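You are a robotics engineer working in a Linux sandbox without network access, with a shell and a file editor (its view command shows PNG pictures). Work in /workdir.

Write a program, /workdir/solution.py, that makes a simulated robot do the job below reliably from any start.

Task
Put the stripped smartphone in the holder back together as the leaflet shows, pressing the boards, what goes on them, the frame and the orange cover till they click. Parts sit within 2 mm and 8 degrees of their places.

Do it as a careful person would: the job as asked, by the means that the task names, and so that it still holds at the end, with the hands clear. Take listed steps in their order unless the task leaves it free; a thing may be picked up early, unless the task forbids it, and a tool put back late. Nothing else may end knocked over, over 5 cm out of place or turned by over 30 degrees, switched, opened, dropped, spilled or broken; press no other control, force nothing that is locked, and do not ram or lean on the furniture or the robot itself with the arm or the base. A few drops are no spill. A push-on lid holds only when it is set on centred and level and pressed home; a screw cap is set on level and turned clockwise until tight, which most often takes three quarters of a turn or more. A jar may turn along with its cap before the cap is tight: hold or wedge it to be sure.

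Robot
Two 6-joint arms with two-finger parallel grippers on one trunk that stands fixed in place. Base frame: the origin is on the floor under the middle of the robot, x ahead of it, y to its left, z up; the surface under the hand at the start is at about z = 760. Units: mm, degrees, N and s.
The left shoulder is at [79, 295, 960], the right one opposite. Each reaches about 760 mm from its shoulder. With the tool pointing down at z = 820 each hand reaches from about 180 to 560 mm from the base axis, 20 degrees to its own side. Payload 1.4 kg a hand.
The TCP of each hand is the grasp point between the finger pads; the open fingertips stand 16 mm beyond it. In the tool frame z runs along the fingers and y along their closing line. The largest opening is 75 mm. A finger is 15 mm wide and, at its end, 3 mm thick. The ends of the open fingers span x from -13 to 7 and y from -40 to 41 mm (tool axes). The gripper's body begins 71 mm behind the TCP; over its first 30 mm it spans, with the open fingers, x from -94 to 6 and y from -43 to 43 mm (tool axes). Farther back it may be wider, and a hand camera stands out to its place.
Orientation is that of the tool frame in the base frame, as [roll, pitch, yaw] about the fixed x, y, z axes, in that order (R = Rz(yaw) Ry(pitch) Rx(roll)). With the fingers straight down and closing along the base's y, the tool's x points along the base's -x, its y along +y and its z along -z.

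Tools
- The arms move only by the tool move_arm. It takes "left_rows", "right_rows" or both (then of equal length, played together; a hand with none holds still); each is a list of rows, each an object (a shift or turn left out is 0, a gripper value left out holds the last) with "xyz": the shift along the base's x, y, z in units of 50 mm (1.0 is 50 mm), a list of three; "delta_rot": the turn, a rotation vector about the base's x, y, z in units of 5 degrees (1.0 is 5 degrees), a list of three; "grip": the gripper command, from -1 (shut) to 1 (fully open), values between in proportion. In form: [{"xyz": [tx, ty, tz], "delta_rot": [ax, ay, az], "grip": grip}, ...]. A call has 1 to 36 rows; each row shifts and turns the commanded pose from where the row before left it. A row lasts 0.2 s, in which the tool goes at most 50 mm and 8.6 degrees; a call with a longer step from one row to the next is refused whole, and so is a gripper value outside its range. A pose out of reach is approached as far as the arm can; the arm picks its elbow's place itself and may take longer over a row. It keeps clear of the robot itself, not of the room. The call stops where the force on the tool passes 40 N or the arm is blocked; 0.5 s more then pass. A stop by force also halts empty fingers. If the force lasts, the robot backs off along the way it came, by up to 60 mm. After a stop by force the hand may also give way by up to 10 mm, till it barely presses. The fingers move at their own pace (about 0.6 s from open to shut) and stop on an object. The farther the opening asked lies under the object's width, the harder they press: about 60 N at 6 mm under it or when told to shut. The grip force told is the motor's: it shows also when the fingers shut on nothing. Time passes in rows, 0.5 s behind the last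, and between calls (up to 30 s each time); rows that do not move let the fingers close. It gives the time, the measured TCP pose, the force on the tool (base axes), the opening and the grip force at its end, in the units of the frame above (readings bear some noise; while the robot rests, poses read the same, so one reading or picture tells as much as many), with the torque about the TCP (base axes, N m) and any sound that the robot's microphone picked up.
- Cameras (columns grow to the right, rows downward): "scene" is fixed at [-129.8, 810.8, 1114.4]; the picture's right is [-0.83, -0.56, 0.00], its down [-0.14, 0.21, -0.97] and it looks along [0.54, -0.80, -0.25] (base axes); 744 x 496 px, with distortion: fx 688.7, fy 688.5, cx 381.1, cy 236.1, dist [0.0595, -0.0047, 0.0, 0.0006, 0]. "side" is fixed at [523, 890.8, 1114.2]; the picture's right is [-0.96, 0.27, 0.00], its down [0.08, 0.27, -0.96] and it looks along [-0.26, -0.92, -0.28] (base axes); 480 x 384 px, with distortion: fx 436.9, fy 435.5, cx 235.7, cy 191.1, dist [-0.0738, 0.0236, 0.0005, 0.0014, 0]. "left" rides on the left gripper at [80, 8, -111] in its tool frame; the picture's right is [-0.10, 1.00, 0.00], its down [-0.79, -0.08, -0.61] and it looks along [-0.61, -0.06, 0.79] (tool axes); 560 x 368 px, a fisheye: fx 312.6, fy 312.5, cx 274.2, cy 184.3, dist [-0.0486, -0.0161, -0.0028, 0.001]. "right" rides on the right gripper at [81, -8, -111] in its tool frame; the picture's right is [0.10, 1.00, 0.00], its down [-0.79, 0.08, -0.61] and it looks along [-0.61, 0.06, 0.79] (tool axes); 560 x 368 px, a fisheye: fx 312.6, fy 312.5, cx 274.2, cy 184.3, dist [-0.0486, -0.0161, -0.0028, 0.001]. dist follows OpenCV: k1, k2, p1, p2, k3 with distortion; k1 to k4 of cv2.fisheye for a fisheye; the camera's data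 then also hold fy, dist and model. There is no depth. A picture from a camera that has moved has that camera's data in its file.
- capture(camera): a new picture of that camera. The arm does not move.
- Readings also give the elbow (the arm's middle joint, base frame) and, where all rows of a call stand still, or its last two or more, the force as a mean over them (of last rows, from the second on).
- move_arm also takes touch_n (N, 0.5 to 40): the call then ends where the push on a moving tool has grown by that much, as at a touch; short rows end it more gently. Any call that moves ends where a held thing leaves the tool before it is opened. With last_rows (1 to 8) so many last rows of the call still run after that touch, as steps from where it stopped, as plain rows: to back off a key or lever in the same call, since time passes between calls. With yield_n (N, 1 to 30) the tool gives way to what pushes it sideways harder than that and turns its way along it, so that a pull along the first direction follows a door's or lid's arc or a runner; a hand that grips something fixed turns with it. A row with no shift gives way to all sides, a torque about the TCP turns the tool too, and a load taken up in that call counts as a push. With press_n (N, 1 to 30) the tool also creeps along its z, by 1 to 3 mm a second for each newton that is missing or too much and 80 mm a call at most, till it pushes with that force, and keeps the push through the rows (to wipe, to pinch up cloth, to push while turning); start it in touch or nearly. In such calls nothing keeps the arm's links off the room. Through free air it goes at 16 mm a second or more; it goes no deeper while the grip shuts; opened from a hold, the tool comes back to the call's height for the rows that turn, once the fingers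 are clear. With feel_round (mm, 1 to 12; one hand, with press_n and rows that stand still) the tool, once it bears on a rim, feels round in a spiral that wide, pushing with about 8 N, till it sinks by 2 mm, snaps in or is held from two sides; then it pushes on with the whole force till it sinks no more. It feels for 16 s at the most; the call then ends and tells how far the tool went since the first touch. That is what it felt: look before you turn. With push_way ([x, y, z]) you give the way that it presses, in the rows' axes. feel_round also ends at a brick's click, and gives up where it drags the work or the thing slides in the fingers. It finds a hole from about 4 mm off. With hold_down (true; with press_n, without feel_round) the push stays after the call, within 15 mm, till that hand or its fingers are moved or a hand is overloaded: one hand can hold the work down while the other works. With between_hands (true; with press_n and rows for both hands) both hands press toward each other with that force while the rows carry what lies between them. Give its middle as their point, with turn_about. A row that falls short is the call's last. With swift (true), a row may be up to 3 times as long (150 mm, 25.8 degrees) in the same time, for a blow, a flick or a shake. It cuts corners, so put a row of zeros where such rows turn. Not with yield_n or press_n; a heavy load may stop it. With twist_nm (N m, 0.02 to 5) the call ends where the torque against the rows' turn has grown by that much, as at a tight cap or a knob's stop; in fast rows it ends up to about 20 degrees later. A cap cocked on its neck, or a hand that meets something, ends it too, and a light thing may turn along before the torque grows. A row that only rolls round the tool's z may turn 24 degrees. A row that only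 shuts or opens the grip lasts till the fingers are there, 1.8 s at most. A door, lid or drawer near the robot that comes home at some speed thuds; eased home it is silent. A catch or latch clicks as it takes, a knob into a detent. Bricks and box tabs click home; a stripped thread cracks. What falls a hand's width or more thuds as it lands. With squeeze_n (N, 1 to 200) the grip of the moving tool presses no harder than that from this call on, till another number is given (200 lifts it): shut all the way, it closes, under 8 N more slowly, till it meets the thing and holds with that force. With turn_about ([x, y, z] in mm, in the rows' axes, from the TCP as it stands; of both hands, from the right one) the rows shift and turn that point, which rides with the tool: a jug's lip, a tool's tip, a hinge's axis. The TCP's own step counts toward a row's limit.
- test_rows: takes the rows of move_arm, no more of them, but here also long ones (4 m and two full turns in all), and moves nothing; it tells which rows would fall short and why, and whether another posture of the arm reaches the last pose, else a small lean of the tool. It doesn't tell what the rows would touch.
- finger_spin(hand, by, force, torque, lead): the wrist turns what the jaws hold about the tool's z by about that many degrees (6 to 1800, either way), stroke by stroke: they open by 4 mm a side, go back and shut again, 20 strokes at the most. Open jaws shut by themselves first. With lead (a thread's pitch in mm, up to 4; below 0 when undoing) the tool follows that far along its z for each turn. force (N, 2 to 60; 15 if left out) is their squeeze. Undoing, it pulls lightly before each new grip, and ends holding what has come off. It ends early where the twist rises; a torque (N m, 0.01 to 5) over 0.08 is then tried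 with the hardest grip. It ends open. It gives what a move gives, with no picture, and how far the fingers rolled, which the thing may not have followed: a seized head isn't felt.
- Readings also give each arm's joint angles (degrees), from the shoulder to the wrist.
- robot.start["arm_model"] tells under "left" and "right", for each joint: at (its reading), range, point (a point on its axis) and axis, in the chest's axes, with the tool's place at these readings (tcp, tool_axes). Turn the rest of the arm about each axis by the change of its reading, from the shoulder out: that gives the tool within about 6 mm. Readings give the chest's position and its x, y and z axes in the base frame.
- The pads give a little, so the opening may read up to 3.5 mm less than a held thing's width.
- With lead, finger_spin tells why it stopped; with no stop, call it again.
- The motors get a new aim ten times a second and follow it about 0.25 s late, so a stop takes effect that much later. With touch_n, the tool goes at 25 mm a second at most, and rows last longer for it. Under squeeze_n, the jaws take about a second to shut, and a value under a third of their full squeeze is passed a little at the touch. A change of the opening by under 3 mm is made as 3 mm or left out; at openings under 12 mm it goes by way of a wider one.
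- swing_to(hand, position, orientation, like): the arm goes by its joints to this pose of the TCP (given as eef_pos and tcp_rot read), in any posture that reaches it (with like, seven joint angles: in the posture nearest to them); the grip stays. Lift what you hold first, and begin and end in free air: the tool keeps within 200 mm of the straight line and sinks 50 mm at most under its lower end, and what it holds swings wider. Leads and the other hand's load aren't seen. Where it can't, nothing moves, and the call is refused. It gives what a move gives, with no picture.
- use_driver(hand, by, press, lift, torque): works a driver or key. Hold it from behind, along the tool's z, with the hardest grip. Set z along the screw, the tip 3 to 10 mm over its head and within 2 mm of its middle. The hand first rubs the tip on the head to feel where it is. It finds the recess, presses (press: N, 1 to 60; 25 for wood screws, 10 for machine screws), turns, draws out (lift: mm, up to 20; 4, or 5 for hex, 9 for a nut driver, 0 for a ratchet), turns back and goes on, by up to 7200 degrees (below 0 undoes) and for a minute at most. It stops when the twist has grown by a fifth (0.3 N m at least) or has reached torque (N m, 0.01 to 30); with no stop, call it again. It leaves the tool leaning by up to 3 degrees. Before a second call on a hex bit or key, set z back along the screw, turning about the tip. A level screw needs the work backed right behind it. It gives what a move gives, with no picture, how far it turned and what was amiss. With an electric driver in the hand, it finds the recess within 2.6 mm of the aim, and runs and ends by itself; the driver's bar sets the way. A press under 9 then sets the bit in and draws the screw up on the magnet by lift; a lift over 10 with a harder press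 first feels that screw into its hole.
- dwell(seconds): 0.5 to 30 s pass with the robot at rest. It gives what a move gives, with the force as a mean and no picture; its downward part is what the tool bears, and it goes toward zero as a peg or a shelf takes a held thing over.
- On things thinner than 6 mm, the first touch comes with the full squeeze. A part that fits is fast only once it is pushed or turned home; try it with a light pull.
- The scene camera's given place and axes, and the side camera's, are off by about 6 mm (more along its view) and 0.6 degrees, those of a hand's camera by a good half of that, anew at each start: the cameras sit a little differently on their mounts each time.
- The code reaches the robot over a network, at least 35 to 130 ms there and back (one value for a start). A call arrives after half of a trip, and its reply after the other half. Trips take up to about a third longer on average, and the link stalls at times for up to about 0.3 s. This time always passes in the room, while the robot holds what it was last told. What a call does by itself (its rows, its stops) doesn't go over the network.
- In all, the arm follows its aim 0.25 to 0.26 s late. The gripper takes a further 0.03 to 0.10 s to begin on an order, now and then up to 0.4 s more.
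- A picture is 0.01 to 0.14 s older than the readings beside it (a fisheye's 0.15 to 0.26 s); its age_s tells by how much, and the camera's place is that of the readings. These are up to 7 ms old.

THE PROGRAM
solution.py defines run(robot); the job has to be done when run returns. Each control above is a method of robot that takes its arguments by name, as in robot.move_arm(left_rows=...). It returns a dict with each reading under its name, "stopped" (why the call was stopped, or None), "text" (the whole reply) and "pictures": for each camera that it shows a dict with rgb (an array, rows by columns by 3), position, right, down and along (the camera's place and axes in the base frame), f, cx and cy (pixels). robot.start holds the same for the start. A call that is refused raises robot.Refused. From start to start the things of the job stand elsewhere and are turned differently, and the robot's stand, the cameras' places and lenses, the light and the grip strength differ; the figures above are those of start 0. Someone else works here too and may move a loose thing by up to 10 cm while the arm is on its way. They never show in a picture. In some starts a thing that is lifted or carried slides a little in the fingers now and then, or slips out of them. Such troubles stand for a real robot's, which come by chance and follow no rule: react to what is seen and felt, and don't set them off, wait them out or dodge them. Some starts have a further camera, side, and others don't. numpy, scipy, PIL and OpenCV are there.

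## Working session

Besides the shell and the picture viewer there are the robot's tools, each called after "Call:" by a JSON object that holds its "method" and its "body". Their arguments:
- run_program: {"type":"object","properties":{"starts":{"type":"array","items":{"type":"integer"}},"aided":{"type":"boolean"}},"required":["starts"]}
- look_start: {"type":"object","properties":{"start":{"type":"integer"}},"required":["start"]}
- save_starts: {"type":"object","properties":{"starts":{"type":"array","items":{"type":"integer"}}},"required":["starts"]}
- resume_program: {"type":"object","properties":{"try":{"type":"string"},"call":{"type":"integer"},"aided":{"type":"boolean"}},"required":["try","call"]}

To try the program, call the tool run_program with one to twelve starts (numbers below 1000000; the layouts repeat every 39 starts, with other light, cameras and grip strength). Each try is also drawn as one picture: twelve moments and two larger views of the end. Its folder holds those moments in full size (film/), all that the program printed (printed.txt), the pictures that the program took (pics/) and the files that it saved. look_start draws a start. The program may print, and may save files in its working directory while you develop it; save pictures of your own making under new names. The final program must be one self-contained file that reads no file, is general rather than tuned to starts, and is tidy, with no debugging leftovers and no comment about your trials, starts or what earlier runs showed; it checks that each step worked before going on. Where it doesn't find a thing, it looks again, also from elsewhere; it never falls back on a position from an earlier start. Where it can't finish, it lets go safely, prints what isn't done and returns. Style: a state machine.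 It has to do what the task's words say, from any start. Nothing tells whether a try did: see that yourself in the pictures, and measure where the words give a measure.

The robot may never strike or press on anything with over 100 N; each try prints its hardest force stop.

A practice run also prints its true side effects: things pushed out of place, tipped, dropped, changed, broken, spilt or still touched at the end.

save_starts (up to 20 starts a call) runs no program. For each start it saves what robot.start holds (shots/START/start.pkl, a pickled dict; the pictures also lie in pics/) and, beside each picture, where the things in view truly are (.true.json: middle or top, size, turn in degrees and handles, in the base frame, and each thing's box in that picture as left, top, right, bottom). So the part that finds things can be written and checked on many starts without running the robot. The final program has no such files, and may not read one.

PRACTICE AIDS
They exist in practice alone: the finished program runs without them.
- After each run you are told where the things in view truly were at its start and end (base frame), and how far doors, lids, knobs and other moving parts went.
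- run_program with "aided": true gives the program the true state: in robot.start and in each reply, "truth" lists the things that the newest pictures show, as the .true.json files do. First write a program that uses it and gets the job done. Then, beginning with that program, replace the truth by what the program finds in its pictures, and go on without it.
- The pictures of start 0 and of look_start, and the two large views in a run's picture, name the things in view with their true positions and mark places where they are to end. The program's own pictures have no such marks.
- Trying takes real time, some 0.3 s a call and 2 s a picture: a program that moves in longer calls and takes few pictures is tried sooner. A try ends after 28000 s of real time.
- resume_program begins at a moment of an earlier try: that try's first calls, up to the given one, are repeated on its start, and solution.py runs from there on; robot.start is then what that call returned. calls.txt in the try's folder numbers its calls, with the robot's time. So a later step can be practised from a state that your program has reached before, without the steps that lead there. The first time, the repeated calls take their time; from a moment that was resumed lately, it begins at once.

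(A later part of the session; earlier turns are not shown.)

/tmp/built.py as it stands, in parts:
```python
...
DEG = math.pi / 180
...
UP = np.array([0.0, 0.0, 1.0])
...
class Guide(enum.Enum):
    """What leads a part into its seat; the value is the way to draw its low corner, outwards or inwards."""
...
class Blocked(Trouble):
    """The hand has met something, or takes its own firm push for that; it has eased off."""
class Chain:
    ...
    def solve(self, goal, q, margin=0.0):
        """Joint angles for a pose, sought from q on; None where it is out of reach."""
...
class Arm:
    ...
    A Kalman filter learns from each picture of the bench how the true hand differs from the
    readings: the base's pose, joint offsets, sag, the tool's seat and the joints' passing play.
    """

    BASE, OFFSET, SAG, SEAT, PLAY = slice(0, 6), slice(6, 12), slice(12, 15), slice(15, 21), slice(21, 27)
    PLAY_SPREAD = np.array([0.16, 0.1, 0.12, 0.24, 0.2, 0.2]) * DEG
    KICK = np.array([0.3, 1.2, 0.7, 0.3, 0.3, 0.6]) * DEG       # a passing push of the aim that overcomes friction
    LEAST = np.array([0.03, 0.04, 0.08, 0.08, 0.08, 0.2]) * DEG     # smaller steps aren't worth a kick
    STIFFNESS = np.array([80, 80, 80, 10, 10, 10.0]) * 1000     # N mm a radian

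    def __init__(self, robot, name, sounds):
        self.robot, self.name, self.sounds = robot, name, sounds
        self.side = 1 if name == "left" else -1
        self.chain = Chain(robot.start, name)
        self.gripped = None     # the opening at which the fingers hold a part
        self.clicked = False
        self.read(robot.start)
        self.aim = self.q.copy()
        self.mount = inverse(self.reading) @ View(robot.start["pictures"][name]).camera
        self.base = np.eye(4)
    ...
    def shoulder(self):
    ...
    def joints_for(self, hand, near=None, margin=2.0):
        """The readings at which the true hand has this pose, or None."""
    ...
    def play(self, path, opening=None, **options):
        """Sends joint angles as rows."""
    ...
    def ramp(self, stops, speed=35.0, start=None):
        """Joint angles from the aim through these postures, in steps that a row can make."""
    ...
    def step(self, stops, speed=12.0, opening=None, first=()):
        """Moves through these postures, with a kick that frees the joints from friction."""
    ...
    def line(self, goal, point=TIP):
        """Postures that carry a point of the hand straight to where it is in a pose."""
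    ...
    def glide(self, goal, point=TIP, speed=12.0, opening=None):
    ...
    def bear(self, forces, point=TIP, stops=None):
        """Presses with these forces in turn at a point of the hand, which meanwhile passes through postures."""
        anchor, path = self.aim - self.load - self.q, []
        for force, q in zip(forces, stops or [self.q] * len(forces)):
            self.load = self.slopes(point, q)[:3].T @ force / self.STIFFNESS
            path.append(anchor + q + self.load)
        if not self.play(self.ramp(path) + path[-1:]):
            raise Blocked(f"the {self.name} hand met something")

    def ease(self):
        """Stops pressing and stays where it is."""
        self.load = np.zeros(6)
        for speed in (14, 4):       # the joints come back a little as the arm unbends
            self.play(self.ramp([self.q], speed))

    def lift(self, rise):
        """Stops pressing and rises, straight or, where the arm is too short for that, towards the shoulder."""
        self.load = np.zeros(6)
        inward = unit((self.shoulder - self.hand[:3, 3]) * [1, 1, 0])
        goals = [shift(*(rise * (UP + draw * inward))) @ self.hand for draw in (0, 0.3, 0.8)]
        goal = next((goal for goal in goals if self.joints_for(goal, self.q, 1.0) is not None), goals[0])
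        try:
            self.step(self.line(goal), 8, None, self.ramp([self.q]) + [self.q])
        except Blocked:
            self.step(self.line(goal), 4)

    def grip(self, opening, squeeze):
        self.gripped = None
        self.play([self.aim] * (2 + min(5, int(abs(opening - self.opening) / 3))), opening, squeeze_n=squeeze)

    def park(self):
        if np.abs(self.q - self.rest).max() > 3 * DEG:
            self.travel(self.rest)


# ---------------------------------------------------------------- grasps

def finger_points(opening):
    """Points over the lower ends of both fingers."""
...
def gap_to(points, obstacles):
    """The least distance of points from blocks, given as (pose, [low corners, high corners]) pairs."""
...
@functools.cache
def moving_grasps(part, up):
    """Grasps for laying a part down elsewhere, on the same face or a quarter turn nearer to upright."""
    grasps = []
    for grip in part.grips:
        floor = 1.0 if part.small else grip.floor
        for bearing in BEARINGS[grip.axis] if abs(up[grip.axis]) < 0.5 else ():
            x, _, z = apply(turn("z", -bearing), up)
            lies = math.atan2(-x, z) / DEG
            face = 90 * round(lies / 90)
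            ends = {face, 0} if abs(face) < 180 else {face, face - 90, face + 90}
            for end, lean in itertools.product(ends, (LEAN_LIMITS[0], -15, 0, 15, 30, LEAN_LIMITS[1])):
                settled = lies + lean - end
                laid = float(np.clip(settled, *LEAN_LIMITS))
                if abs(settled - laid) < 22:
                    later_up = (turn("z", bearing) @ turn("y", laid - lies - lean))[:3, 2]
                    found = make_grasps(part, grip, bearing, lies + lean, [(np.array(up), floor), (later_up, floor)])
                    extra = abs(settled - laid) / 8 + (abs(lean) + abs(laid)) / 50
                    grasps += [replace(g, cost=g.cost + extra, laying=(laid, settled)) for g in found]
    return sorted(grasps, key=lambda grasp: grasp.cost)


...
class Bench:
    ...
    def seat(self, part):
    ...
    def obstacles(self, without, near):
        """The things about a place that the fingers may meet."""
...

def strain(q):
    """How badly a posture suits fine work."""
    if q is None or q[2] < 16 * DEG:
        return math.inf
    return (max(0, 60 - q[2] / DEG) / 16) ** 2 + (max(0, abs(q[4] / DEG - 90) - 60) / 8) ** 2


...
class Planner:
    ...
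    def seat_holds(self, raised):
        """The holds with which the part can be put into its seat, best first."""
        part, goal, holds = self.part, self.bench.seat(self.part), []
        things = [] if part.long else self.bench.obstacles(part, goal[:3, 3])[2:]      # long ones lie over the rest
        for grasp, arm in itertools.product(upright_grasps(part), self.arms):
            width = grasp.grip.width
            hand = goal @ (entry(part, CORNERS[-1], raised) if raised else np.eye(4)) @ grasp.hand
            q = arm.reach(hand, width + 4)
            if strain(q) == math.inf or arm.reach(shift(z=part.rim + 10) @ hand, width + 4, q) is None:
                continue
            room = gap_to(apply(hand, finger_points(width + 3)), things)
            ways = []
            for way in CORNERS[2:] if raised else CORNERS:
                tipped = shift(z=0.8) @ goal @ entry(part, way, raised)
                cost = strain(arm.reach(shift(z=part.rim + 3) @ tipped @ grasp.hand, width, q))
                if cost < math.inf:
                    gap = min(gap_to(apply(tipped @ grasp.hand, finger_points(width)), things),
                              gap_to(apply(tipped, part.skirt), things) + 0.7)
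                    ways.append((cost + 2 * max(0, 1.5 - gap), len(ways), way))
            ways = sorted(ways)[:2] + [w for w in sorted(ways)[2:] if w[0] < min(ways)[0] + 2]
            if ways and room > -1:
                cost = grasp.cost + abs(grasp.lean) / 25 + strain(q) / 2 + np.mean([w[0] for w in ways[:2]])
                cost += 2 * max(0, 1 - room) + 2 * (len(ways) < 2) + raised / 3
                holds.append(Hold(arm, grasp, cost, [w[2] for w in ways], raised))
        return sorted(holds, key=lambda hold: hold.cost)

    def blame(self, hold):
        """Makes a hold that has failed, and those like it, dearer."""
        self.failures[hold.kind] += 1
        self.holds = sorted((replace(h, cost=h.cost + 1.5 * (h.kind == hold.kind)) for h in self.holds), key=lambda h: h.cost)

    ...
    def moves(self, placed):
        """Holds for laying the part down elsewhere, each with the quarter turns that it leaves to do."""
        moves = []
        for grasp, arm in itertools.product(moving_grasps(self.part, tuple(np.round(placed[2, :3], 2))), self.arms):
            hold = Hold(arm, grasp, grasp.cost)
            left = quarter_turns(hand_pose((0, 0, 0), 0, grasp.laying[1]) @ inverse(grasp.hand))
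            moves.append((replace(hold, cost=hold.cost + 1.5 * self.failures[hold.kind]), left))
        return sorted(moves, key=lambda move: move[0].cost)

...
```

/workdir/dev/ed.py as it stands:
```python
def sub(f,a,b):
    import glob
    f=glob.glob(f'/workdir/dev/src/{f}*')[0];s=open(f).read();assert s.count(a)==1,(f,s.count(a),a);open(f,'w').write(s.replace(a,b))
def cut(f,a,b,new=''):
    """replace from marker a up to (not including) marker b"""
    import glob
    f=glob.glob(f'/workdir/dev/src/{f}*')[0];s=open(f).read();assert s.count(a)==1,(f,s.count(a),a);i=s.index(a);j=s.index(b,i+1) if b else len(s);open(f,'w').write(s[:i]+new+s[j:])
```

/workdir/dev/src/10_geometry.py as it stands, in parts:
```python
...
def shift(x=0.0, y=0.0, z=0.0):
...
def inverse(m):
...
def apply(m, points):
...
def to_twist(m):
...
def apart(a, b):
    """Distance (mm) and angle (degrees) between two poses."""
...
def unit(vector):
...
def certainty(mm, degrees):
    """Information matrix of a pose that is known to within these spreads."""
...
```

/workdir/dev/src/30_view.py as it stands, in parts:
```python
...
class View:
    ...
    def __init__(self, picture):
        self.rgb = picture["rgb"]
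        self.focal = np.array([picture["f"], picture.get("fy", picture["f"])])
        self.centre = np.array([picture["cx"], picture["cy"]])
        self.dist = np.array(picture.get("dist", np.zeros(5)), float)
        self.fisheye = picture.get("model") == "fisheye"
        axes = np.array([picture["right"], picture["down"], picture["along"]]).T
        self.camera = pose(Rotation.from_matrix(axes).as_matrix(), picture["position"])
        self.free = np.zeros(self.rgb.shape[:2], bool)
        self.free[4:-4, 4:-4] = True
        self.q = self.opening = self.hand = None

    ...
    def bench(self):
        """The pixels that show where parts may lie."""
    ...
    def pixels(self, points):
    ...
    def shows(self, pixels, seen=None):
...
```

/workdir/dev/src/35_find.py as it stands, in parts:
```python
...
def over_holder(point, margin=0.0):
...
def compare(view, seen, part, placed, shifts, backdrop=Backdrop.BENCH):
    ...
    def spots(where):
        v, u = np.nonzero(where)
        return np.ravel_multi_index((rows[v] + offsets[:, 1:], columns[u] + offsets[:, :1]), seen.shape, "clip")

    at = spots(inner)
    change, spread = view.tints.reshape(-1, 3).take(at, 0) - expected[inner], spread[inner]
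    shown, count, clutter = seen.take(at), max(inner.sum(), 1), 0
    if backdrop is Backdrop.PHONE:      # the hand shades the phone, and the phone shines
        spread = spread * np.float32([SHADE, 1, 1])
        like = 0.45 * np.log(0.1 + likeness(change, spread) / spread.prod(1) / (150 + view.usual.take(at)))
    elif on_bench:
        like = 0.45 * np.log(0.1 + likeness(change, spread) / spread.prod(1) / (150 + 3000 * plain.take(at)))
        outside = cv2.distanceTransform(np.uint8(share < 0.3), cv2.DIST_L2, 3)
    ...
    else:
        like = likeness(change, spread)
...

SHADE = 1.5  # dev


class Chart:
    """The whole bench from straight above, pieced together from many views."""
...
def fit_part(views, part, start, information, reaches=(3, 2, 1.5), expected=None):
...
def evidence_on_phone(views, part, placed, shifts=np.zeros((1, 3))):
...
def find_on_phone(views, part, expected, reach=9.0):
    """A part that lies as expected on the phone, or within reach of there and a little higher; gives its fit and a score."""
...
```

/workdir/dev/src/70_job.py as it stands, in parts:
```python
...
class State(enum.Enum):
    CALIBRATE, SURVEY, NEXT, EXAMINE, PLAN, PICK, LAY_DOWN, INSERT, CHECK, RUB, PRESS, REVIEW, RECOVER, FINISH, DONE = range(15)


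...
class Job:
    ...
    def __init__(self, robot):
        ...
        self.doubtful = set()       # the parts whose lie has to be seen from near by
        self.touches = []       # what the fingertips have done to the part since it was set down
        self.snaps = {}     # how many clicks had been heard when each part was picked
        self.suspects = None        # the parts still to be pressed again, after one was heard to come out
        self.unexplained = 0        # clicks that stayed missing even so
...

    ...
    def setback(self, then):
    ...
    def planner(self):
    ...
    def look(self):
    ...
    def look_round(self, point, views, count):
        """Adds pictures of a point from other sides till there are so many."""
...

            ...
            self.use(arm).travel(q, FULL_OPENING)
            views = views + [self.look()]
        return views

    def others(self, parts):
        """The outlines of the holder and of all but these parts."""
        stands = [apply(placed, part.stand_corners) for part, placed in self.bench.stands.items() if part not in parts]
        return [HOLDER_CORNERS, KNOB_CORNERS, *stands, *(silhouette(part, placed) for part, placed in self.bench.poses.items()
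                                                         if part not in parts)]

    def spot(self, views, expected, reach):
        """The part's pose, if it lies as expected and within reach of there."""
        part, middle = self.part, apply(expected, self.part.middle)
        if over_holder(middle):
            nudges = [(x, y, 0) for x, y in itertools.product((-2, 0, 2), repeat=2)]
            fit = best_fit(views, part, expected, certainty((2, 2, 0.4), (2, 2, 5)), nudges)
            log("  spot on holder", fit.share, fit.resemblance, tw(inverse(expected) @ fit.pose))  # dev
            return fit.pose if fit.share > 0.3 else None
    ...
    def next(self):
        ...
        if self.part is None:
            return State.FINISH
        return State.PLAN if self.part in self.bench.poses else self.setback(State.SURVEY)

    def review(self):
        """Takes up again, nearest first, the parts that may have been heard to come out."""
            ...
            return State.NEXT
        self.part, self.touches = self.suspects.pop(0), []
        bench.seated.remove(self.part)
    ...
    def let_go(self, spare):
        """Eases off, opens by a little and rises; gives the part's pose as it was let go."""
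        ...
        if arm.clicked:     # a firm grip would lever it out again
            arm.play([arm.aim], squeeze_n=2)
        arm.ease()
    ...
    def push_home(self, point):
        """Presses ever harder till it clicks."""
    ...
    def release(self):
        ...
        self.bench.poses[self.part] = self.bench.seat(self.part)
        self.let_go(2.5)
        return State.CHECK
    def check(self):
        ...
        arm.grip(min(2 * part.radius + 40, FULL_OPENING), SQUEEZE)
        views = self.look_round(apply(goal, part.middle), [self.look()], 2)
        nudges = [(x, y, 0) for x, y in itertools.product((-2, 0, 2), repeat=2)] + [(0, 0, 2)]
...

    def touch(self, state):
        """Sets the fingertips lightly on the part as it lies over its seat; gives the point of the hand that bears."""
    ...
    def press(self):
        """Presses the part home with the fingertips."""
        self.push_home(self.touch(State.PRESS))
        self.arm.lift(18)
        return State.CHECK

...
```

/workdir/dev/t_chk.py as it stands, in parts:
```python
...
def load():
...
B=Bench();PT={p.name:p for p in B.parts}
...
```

View /tmp/a.png

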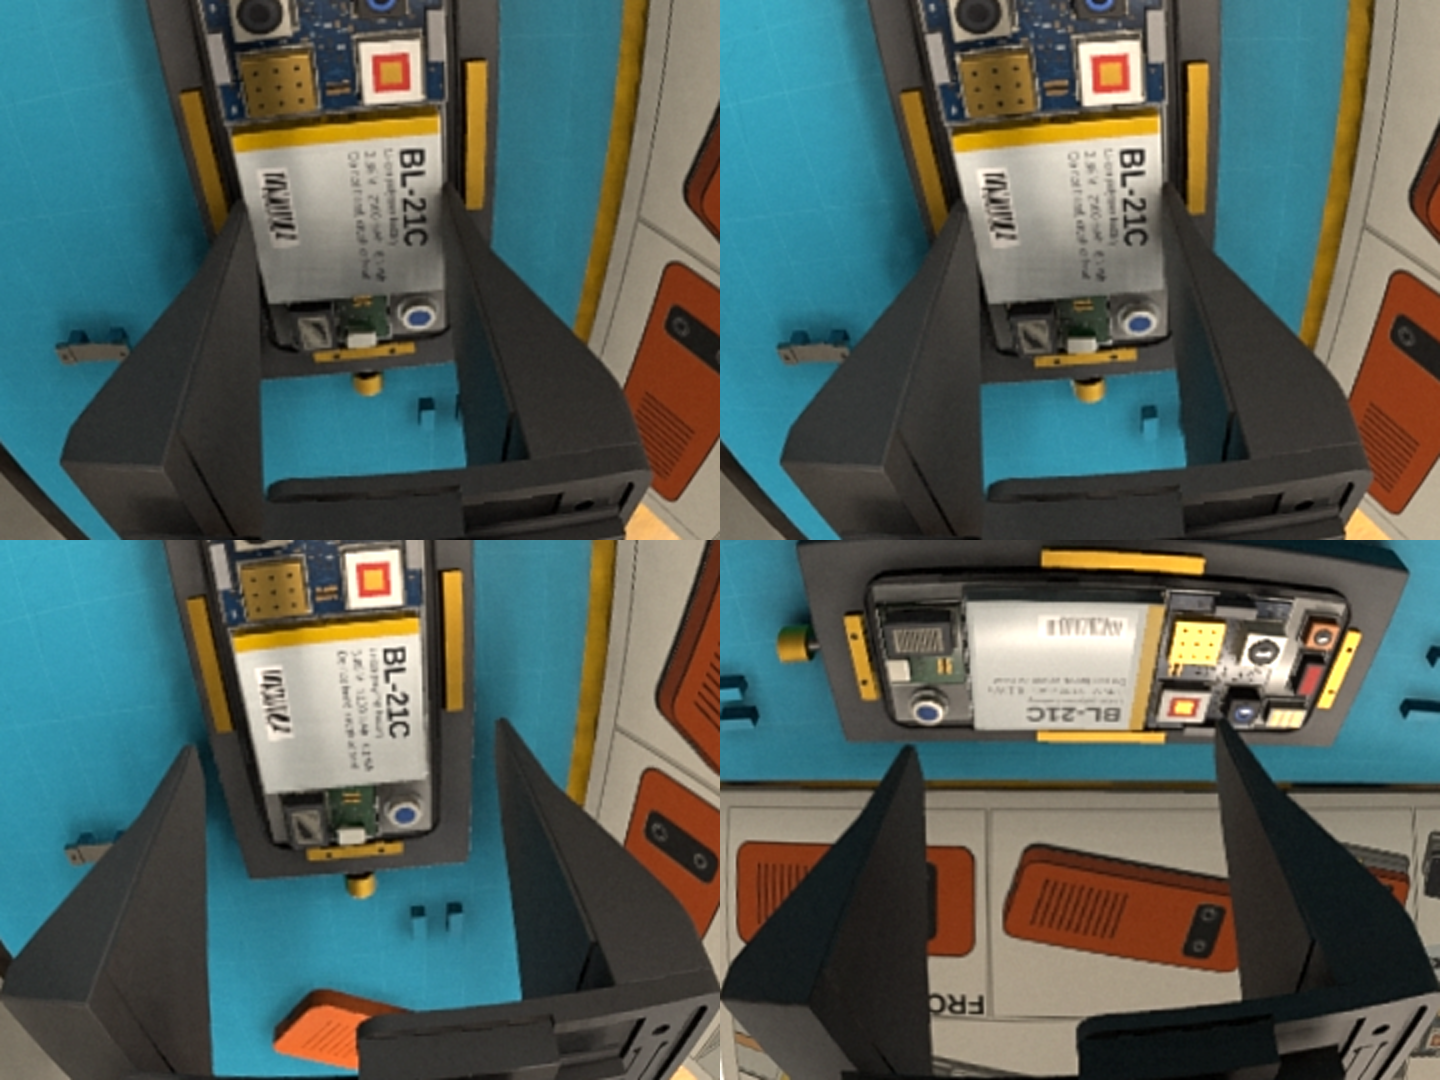

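```bash
cd /workdir/dev; cat > e1.py <<'E'
from ed import *
# ---- arm
sub('40','''    STIFFNESS = np.array([80, 80, 80, 10, 10, 10.0]) * 1000     # N mm a radian
''','''    STIFFNESS = np.array([80, 80, 80, 10, 10, 10.0]) * 1000     # N mm a radian
    FLEX = 0.07     # the share of a load by which the links bend
    MOST_LAG = 118.0        # the robot takes an aim that stays farther off for a blocked arm
''')
cut('40','''        anchor, path = self.aim - self.load - self.q, []''','''    def grip(self''','''        anchor, path = self.aim - self.load - self.q, []
        for force, q in zip(forces, stops or [self.q] * len(forces)):
            slopes = self.slopes(point, q)
            self.load = slopes[:3].T @ force / self.STIFFNESS
            # a stretched arm digs in, or lifts off, where its shoulder lags behind a sideways move
            dive = abs(slopes[2, 1]) * np.linalg.solve(slopes, [*force[:2], 0, 0, 0, 0])[1]
            self.load[1] += self.kick[1] * np.sign(dive) * np.clip((abs(dive) - 3) / 6, 0, 0.8)
            path.append(anchor + q + self.load)
        lag = np.linalg.norm(slopes[:3] @ self.load)
        if lag > self.MOST_LAG:
            self.load *= self.MOST_LAG / lag
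            path += [path[-1], path[-1], anchor + q + self.load]
        if not self.play(self.ramp(path) + path[-1:]):
            raise Blocked(f"the {self.name} hand met something")

    def ease(self):
        """Stops pressing, all but enough to keep the hand from springing up."""
        goal = self.q + np.clip(self.load, -self.KICK, self.KICK) * [0, 0.6, 0.6, 0, 0, 0] - self.FLEX * self.load
        self.load = np.zeros(6)
        self.play(self.ramp([goal + 0.25 * (self.aim - goal), goal], 7) + [goal])

    def lift(self, rise):
        """Stops pressing and rises, straight or, where the arm is too short for that, towards the shoulder."""
        self.load = np.zeros(6)
        inward = unit((self.shoulder - self.hand[:3, 3]) * [1, 1, 0])
        goals = [shift(*(rise * (UP + draw * inward))) @ self.hand for draw in (0, 0.3, 0.8)]
        goal = next((goal for goal in goals if self.joints_for(goal, self.q, 1.0) is not None), goals[0])
        with contextlib.suppress(Blocked):
            self.step(self.line(goal), 8, None, self.ramp([self.q]) + [self.q])
        for _ in range(2):
            if self.hand[2, 3] < goal[2, 3] - 0.4 * rise:
                log("  lift short", goal[2, 3] - self.hand[2, 3], rise)  # dev
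                self.glide(shift(z=goal[2, 3] - self.hand[2, 3]) @ self.hand, speed=5)

''')
# ---- find
sub('35','np.float32([SHADE, 1, 1])','np.float32([1.5, 1, 1])')
sub('35','''SHADE = 1.5  # dev


''','')
# ---- grasps
sub('50','''def moving_grasps(part, up):
    """Grasps for laying a part down elsewhere, on the same face or a quarter turn nearer to upright."""''','''def moving_grasps(part, up, on_phone):
    """Grasps for laying a part down elsewhere, on the same face or a quarter turn nearer to upright."""''')
sub('50','floor = 1.0 if part.small else grip.floor','floor = 1.0 if part.small and not on_phone else min(grip.floor, 2.6 + 2 * (not part.small))')
# ---- plan
sub('60','moving_grasps(self.part, tuple(np.round(placed[2, :3], 2)))','moving_grasps(self.part, up, over_holder(placed[:3, 3]))')
sub('60','''        moves = []
        for grasp''','''        moves, up = [], tuple(np.round(placed[2, :3], 2))
        for grasp''')
sub('60','''      # long ones lie over the rest
''','''      # long ones lie over the rest
        loose = [(self.bench.seat(other), other.blocks) for other in self.bench.seated if other.small and not other.clicks]
''')
sub('60','''                cost += 2 * max(0, 1 - room) + 2 * (len(ways) < 2) + raised / 3
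''','''                cost += 2 * max(0, 1 - room) + 2 * (len(ways) < 2) + raised / 3
                cost += 1.5 * max(0, 3 - gap_to(apply(hand, finger_points(width + 3)), loose)) * (not part.long)
''')
sub('60','''    def blame(self, hold):''','''    def widest(self, grasp):
        """How much wider than the part the fingers can open at its seat before they meet a neighbour."""
        hand, spares = self.bench.seat(self.part) @ grasp.hand, (9, 7, 5, 3.5, 2.5)
        things = [] if self.part.long else self.bench.obstacles(self.part, hand[:3, 3])[2:]
        gaps = [gap_to(apply(hand, finger_points(grasp.grip.width + spare)), things) for spare in spares]
        return next(spare for spare, gap in zip(spares, gaps) if gap > min(1.5, gaps[-1] - 0.1))

    def blame(self, hold):''')
# ---- job
sub('70','CHECK, RUB, PRESS, REVIEW, RECOVER, FINISH, DONE = range(15)','CHECK, RUB, PRESS, REVIEW, AUDIT, RECOVER, \\\n        FINISH, DONE = range(16)')
sub('70','''        self.suspects = None        # the parts''','''        self.springs = 0        # how often it has clicked and sprung out again under the fingertips
        self.audited = True     # whether the parts that don't click have been looked at since the last one went in
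        self.suspects = None        # the parts''')
sub('70','''            return State.FINISH
        return State.PLAN if self.part in''','''            return State.FINISH
        if self.part.clicks and not self.audited:
            return State.AUDIT
        return State.PLAN if self.part in''')
sub('70','''    def review(self):''','''    def audit(self):
        """Makes sure that work beside them has left the small parts that don't click in their pockets."""
        bench, views, self.audited = self.bench, [], True
        for part in [part for part in bench.seated if part.small and not part.clicks]:
            views = [view for view in views if np.linalg.norm(view.target - part.seat[:3, 3]) < 45]
            placed, views = self.sight(part, views)
            if placed is None or not sits_well(part, to_twist(inverse(bench.seat(part)) @ placed), 1.4):
                self.part, self.touches, self.hold = part, [], None
                bench.seated.remove(part)
                return State.CHECK
        return State.NEXT

    def review(self):''')
sub('70','''            views = views + [self.look()]
        return views
''','''            views = views + [self.look()]
            views[-1].target = point
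        return views

    def sight(self, part, views):
        """How a part lies at or near its seat (None if it doesn't show there), and the views that tell."""
        goal = self.bench.seat(part)
        for count, least in ((2, 0.25), (4, 0.08)):
            views = self.look_round(apply(goal, part.middle), views, count)
            fit, score = find_on_phone(views, part, goal)
            log(f"  sight {part.name} score {score:.2f} share {fit.share:.2f}", tw(inverse(goal) @ fit.pose))  # dev
            for view in views: view.part = fit.pose  # dev
            if score > least + 0.02 * apart(goal, fit.pose)[0]:
                return fit.pose, views
        return None, views
''')
sub('30','self.q = self.opening = self.hand = None','self.q = self.opening = self.hand = self.target = None')
sub('70','''            arm.play([arm.aim], squeeze_n=2)''','''            arm.play([arm.aim], 0, squeeze_n=2)''')
sub('70','''        self.touches = []
        return placed''','''        self.touches, self.springs = [], 0
        return placed''')
sub('70','self.let_go(2.5)','self.let_go(self.planner.widest(self.hold.grasp))')
cut('70','''        views = self.look_round(apply(goal, part.middle), [self.look()], 2)''','''    def touch(self''','''        placed, _ = self.sight(part, [self.look()])
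        off = np.zeros(6) if placed is None else to_twist(inverse(goal) @ placed)
        aside, pressed = np.abs(off[:2]).max(), self.touches[-1:] == [State.PRESS]
        if self.may_be_fast and (not part.small if placed is None else aside < 1.8):
            return self.seated() if pressed and self.springs != 1 else State.PRESS
        if placed is None:
            return self.setback(State.EXAMINE)
        self.bench.poses[part] = placed
        if not part.clicks and sits_well(part, off):
            return self.seated()
        swing = abs(off[5]) * (part.symmetry <= 4)
        if swing < min(10, 120 / part.radius) * DEG and len(self.touches) < 4:
            ends = aside + swing * part.radius * part.long * (not part.shell)
            if part.clicks and ends < (2.0 if part.guide is not Guide.POCKET and not part.thin else 1.3) and not pressed:
                return State.PRESS
            if part.guide is Guide.POCKET and aside < min(3.5, 0.65 * min(part.half)) and self.touches.count(State.RUB) < 2:
                return State.RUB
        if self.hold:
            self.planner.blame(self.hold)
        return self.setback(State.PLAN)

    def seated(self):
        self.bench.poses[self.part] = self.bench.seat(self.part)
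        self.bench.seated.append(self.part)
        self.audited &= self.part.clicks
        return State.NEXT

''')
sub('70','''        self.push_home(self.touch(State.PRESS))
        self.arm.lift(18)
''','''        before = self.sounds["snap"]
        self.push_home(self.touch(State.PRESS))
        self.arm.lift(18)
        self.springs = self.springs + 1 if self.sounds["snap"] > before and not self.arm.clicked else 0
        if self.springs > 1:        # so it is loose, and may be picked again
            self.snaps[self.part] = self.sounds["snap"]
''')
sub('70','''        self.part, self.touches = self.suspects.pop(0), []''','''        self.part, self.touches, self.springs = self.suspects.pop(0), [], 0''')
sub('60','''def strain(q):''','''def sits_well(part, off, slack=1.0):
    """Whether a part that is off its seat by this twist lies in its pocket."""
    limits = [1.3, 1.3, 0.95, *[min(7, 90 / part.radius) * DEG] * 2, (6 if part.symmetry <= 4 else 180) * DEG]
    return bool(np.all(np.abs(off) < slack * np.array(limits)))


def strain(q):''')
E
python e1.py; grep -n "sub('50','floor" e1.py >/dev/null; python build.py
```

```text
unused: []
undefined: []
2459 lines; longest 137
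```

```bash
cd /workdir/dev; cat > e2.py <<'E'
from ed import *
sub('50','floor = 1.0 if part.small and not on_phone else min(grip.floor, 2.6 + 2 * (not part.small))','floor = 1.0 if part.small and not on_phone else grip.floor')
sub('70','''                bench.seated.remove(part)
                return State.CHECK
''','''                bench.seated.remove(part)
                del self.planners[part]
                return self.setback(State.CHECK)
''')
E
python e2.py; cat > t_aud.py <<'E'
from t_chk import *
for run,name,V,c,e in load():
    if name not in('wide camera','main camera','loudspeaker','battery','logic board','charging board'): continue
    s=''
    for p in B.parts[:4]:
        g=B.seat(p)
        if min(v.shows(v.pixels(apply(g,p.corners))).mean() for v in V)<.5 or np.linalg.norm((B.seat(PT[name])-g)[:2,3])>(85 if name=='battery' else 45): continue
        f,sc=find_on_phone(V,p,g);o=to_twist(inverse(g)@f.pose);s+=f" | {p.name[:4]} {sc:.2f} {'ok' if sits_well(p,o) else 'so' if sits_well(p,o,1.4) else tw(inverse(g)@f.pose).round(1)}"
    print(run[-3:],name[:5],s)
E
python t_aud.py
```

```text
156 batte  | head -0.13 [-7.2  8.  -0.4 -6.8 -1.6 -5.8] | self 1.25 ok | earp 1.20 so | vibr 0.86 ok
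162 batte  | head 0.86 ok | self 1.15 ok | earp 1.14 ok | vibr 0.89 ok
167 batte  | head 0.86 ok | self 1.19 ok | earp 1.19 ok | vibr 0.92 ok
169 batte  | head 0.75 ok | self 1.47 ok | vibr 0.72 ok
169 louds 
169 louds  | vibr 0.89 ok
169 charg  | vibr 0.83 ok
169 charg  | vibr 0.79 ok
169 wide  
169 wide   | head 0.82 ok | self 1.14 ok | earp 1.34 ok
169 main   | head 0.79 ok | self 1.09 ok | earp 1.29 so
169 main   | head 0.97 ok | self 1.16 ok | earp 1.31 ok
169 logic  | head 0.99 ok | self 1.11 ok | earp 1.45 ok
169 logic  | head 0.71 ok | self 1.09 ok | earp 1.12 ok
169 wide   | head 0.91 ok | self 1.01 ok | earp 1.37 ok
169 wide   | head 0.85 ok | self 1.11 ok | earp 1.44 ok
169 main   | head 0.72 ok | self 1.07 ok | earp 1.24 ok
169 main   | self 1.01 ok | earp 1.23 ok
169 logic  | head 0.73 ok | self 1.06 ok | earp 1.25 ok
169 logic  | head 0.69 ok | self 1.13 ok | earp 1.20 so
169 louds  | vibr 0.83 [-0.8  0.2  0.2 -0.8  9.8 -0. ]
169 louds  | vibr 0.85 ok
169 charg  | vibr 0.81 ok
169 charg  | vibr 0.70 ok
170 main   | head 0.78 ok | self 1.33 ok | earp 1.20 ok
170 main   | head 0.89 ok | self 1.24 ok | earp 1.21 [ 0.9  0.1  1.4  4.6 -5.5 -1.1]
170 main   | head 0.94 ok | self 1.25 ok | earp 1.14 so
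170 main   | head 0.84 ok | self 1.20 ok | earp 1.16 ok
170 batte  | head 0.80 ok | self 1.22 ok | earp 1.23 so | vibr 0.99 ok
170 batte  | head 0.66 ok | self 1.23 ok | earp 1.12 so | vibr 0.88 [ 0.8 -0.9  2.8 -5.9 -1.5 15. ]
174 wide   | head 0.76 ok | self 1.20 so | earp 1.31 ok
174 wide   | head 0.66 ok | self 1.09 ok | earp 1.18 ok
174 wide   | head 0.64 ok | self 1.14 ok | earp 1.28 ok
174 wide   | head 0.58 ok | self 1.13 ok | earp 1.16 ok
174 batte  | head 0.46 ok | self 1.16 ok | earp 0.92 so | vibr 0.74 ok
174 louds  | vibr 0.74 ok
174 louds  | vibr 0.61 ok
174 charg  | vibr 0.75 ok
174 charg  | vibr 0.62 ok
174 main   | head 0.66 ok | self 1.02 ok | earp 0.93 ok
174 main   | head 0.67 ok | self 1.03 ok | earp 1.11 ok
174 wide   | head 0.72 ok | self 1.07 ok | earp 1.08 ok
174 wide   | head 0.66 ok | self 1.00 ok | earp 1.18 ok
174 logic  | head 0.67 ok | self 1.02 ok | earp 1.14 ok
174 logic  | head 0.56 ok | self 0.91 ok | earp 0.96 ok
178 louds  | vibr 0.75 so
178 batte  | head -0.26 [-1.6 -0.9 -0.2  2.3 22.5  2. ] | self 0.08 [2.3 8.6 3.  3.9 5.4 8. ] | earp 1.17 [-2.4 -0.7  1.9 -7.3  9.   1.9] | vibr 0.83 ok
182 batte  | head 0.74 ok | self 1.27 ok | earp 1.36 [-0.2  0.3  1.4  3.8 -1.2 -1.1] | vibr 0.80 ok
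186 logic  | head 0.66 ok | self 1.00 ok | earp 0.91 so
186 batte  | head 0.57 ok | self 1.00 ok | earp 0.77 so | vibr 0.17 ok
192 logic  | head 0.65 ok | self -0.21 [ 8.5 -1.1  3.5  9.1 -4.4 25.7] | earp 0.62 [-2.8  0.4  1.7  3.6 10.5  3.1]
194 batte  | head 0.72 ok | self 1.33 ok | earp 1.40 [ 0.1  0.8  0.6 10.   3.2  0.7] | vibr 0.77 ok
194 batte  | head 0.68 ok | self 1.28 ok | earp 1.25 ok | vibr 0.67 ok
```

```bash
cd /workdir/dev; cat > t_aud2.py <<'E'
from t_chk import *
R=[]
for run,name,V,c,e in load():
    for p in B.parts[:4]+[PT['battery']]:
        g=B.seat(p)
        if p.name!=name:
            if p.name=='battery' or name not in('wide camera','main camera','loudspeaker','battery','logic board','charging board'): continue
            if min(v.shows(v.pixels(apply(g,p.corners))).mean() for v in V)<.5 or np.linalg.norm((B.seat(PT[name])-g)[:2,3])>(85 if name=='battery' else 45): continue
        f,sc=find_on_phone(V,p,g);o=to_twist(inverse(g)@f.pose)
        h=fit_part(V,p,g,certainty((.3,.3,.05),(.1,.1,min(2,15/p.radius))),(2,1.5,1.5));sh=evidence_on_phone(V,p,h.pose)[0]+h.share
        R.append((p.name,p.name==name,run[-3:],V[0].n,sc,sc-sh,f.share-h.share,tw(inverse(g)@f.pose),tw(inverse(g)@h.pose),sits_well(p,o),sits_well(p,o,1.4)))
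pickle.dump(R,open('/tmp/aud.pkl','wb'))
for p in B.parts[:4]+[PT['battery']]:
    X=[r for r in R if r[0]==p.name];print(p.name,'gap when ok',np.sort([r[5] for r in X if r[9]])[::-1][:8],'n',sum(r[9] for r in X))
    for r in sorted(X,key=lambda r:r[5]):
        if not r[9] and r[4]>.15: print('   ','own' if r[1] else '   ',r[2],r[3],f'{r[4]:.2f} gap {r[5]:.2f} {r[6]:.2f}',r[7].round(1),r[8][[0,1,2,5]].round(1))
E
python t_aud2.py
```

```text
headphone module gap when ok [0.15 0.12 0.1  0.07 0.07 0.06 0.06 0.05] n 47
    own 180 214 0.73 gap 0.39 0.26 [ 1.  -1.6  1.4 -9.7 -1.9 -0.3] [ 0.8  0.1  0.  -1.1]
    own 192 133 0.53 gap 0.48 0.29 [  0.5   0.1   1.3  -0.8 -15.8  -1.5] [-0.8  0.  -0.   0.6]
    own 178 351 0.38 gap 0.73 0.54 [ 4.8 -0.   2.2 -0.4 26.   1.2] [ 0.2 -0.1  0.   0.1]
selfie camera gap when ok [0.66 0.52 0.21 0.18 0.18 0.13 0.13 0.12] n 44
        174 1013 1.20 gap 0.08 0.02 [-0.   0.2  0.8  2.4 -7.2 -2.5] [-0.6  0.2  0.  -0.5]
    own 180 274 1.06 gap 0.60 0.51 [  0.8  -1.    1.6 -13.    0.8   2.6] [-0.1 -0.1  0.  -0. ]
    own 174 232 1.13 gap 0.95 0.45 [ 2.2 -1.4  3.  -0.3 -1.5  1. ] [-0.8  0.2 -0.  -0.2]
    own 192 233 0.50 gap 0.96 0.12 [  7.6  -6.4   4.1  13.2   3.7 -12.9] [-0.   0.8 -0.  -0.1]
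    own 192 222 0.50 gap 1.01 0.15 [ 9.1 -6.8  3.8 10.2  2.3  0.4] [ 0.5 -0.2  0.   0.3]
    own 192 211 0.96 gap 1.08 0.51 [ 4.5 -3.9  2.5  1.4  0.8 -0.8] [ 0.5  0.   0.  -0.3]
    own 178 435 1.13 gap 1.10 0.60 [ 1.7  1.5  2.4  0.6 -0.3  1.6] [-0.7 -0.3 -0.  -0.3]
    own 174 246 0.91 gap 1.15 0.44 [ 6.9 -2.   2.5 -0.8  1.6 11.1] [-0.4  0.5 -0.  -0.4]
    own 178 450 1.11 gap 1.16 0.54 [2.1 5.6 2.4 3.6 0.6 3.8] [ 0.4 -0.   0.   0.6]
    own 174 259 1.03 gap 1.27 0.36 [  7.7   1.5   2.6   0.2   0.2 -29.1] [ 0.2 -0.8  0.   0.4]
earpiece gap when ok [0.28 0.25 0.21 0.16 0.14 0.11 0.09 0.08] n 34
        169 999 1.20 gap -0.04 0.02 [-0.4 -0.9  0.6 -8.7  0.9 -0.1] [-0.1 -0.2  0.   0.1]
        170 645 1.14 gap -0.03 0.08 [ 0.1 -0.7  0.3 -8.3  2.5  1.8] [ 0.3  0.1 -0.   0.7]
        186 1323 0.77 gap 0.03 0.06 [ 1.4 -0.4  0.2 -6.3 -1.3 -1.9] [ 0.5  0.1  0.  -1.6]
        186 479 0.91 gap 0.07 0.06 [ 1.4 -0.  -0.3  1.2  0.5  2.1] [ 0.4 -0.1 -0.   0.1]
        170 778 1.12 gap 0.08 0.09 [ 0.7  1.4 -0.9 -2.   1.4  1.9] [ 0.2  0.5  0.  -0.4]
        170 763 1.23 gap 0.09 0.05 [ 0.8  0.2  1.3  0.8 -5.8 -2.8] [0.1 0.9 0.  0.4]
        156 668 1.20 gap 0.11 0.02 [-1.   0.2  1.2  9.1  4.1  1.5] [-0.2  0.2  0.  -0.6]
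        174 1322 0.92 gap 0.12 0.09 [ 0.1  1.6  0.1  4.4 -0.3  0.1] [-0.   0.3  0.  -0.8]
        169 821 1.29 gap 0.13 0.06 [-0.  -0.3  0.3 -7.6 -0.6  1.7] [-0.2  0.3  0.   0.8]
        194 901 1.40 gap 0.17 0.05 [ 0.1  0.8  0.6 10.   3.2  0.7] [0.3 0.1 0.  0.2]
        178 1173 1.17 gap 0.18 0.19 [-2.4 -0.7  1.9 -7.3  9.   1.9] [-0.4  0.5  0.  -0.2]
        170 641 1.21 gap 0.21 0.15 [ 0.9  0.1  1.4  4.6 -5.5 -1.1] [0.2 0.1 0.  0.4]
        182 692 1.36 gap 0.34 0.36 [-0.2  0.3  1.4  3.8 -1.2 -1.1] [-0.1  0.3  0.  -0.6]
    own 192 406 0.51 gap 0.54 0.25 [-7.3 -0.3  2.7 -0.3 14.7 12.6] [-0.4  0.3 -0.   1.5]
        192 627 0.62 gap 0.56 0.26 [-2.8  0.4  1.7  3.6 10.5  3.1] [-0.1  0.4  0.  -0.3]
    own 174 363 1.20 gap 0.56 0.25 [ 1.6 -0.   1.9 -5.6 -8.8  3.2] [0.4 0.1 0.  1.5]
    own 192 395 0.81 gap 0.58 0.26 [-1.2 -0.8  1.8 -5.   4.6 -1.2] [ 0.  -0.4 -0.   0.2]
    own 174 347 1.23 gap 0.62 0.16 [ 2.8 -0.3  1.4 -2.7 -5.4 -2. ] [-0.2  0.2  0.  -0.6]
    own 174 378 1.07 gap 0.87 0.29 [ 3.4 -0.3  2.   1.1 -7.4 -1. ] [-0.1  0.1  0.  -0.5]
    own 174 398 1.18 gap 0.89 0.26 [ 4.1 -0.1  1.9 -5.5 -9.8  4.1] [ 0.1 -0.3  0.  -2.5]
    own 192 423 0.85 gap 1.04 0.35 [-9.  -0.9  2.3 -0.3  0.7  6.6] [ 0.5  0.  -0.   3.1]
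    own 162 295 0.97 gap 1.20 0.28 [ 3.  -2.6  2.4 -1.7 -1.3  1.2] [-0.   0.9 -0.   0.2]
vibration motor gap when ok [0.11 0.1  0.08 0.08 0.08 0.06 0.05 0.05] n 33
        178 1106 0.75 gap -0.01 -0.04 [ 1.4  0.4  0.2 -1.6 -2.6 15. ] [1.1 0.4 0.  0. ]
        169 1019 0.83 gap -0.00 0.06 [-0.8  0.2  0.2 -0.8  9.8 -0. ] [ 0.2  0.2 -0.   0. ]
        170 778 0.88 gap 0.05 0.00 [ 0.8 -0.9  2.8 -5.9 -1.5 15. ] [ 0.3  0.8  0.  -0. ]
    own 186 321 0.16 gap 0.12 0.11 [ 1.5 -0.4 -0.1 -4.5 -4.6 15. ] [ 0.6 -0.   0.  -0. ]
battery gap when ok [0.04 0.03 0.03 0.02 0.02 0.01 0.01 0.01] n 9
    own 194 901 0.64 gap 0.20 0.19 [ 0.8 -0.3  1.3  0.5 -2.7 -0.2] [ 0.6 -0.6  0.  -0.6]
    own 170 763 0.53 gap 0.27 0.28 [ 0.4 -1.2  1.5 -2.5  0.3  0.2] [ 0.1 -0.4  0.  -0.9]
    own 186 1323 0.75 gap 0.79 0.47 [ 7.7 -0.8  3.4  0.5  2.3 -0.2] [-0.1 -0.2  0.   0.5]
```

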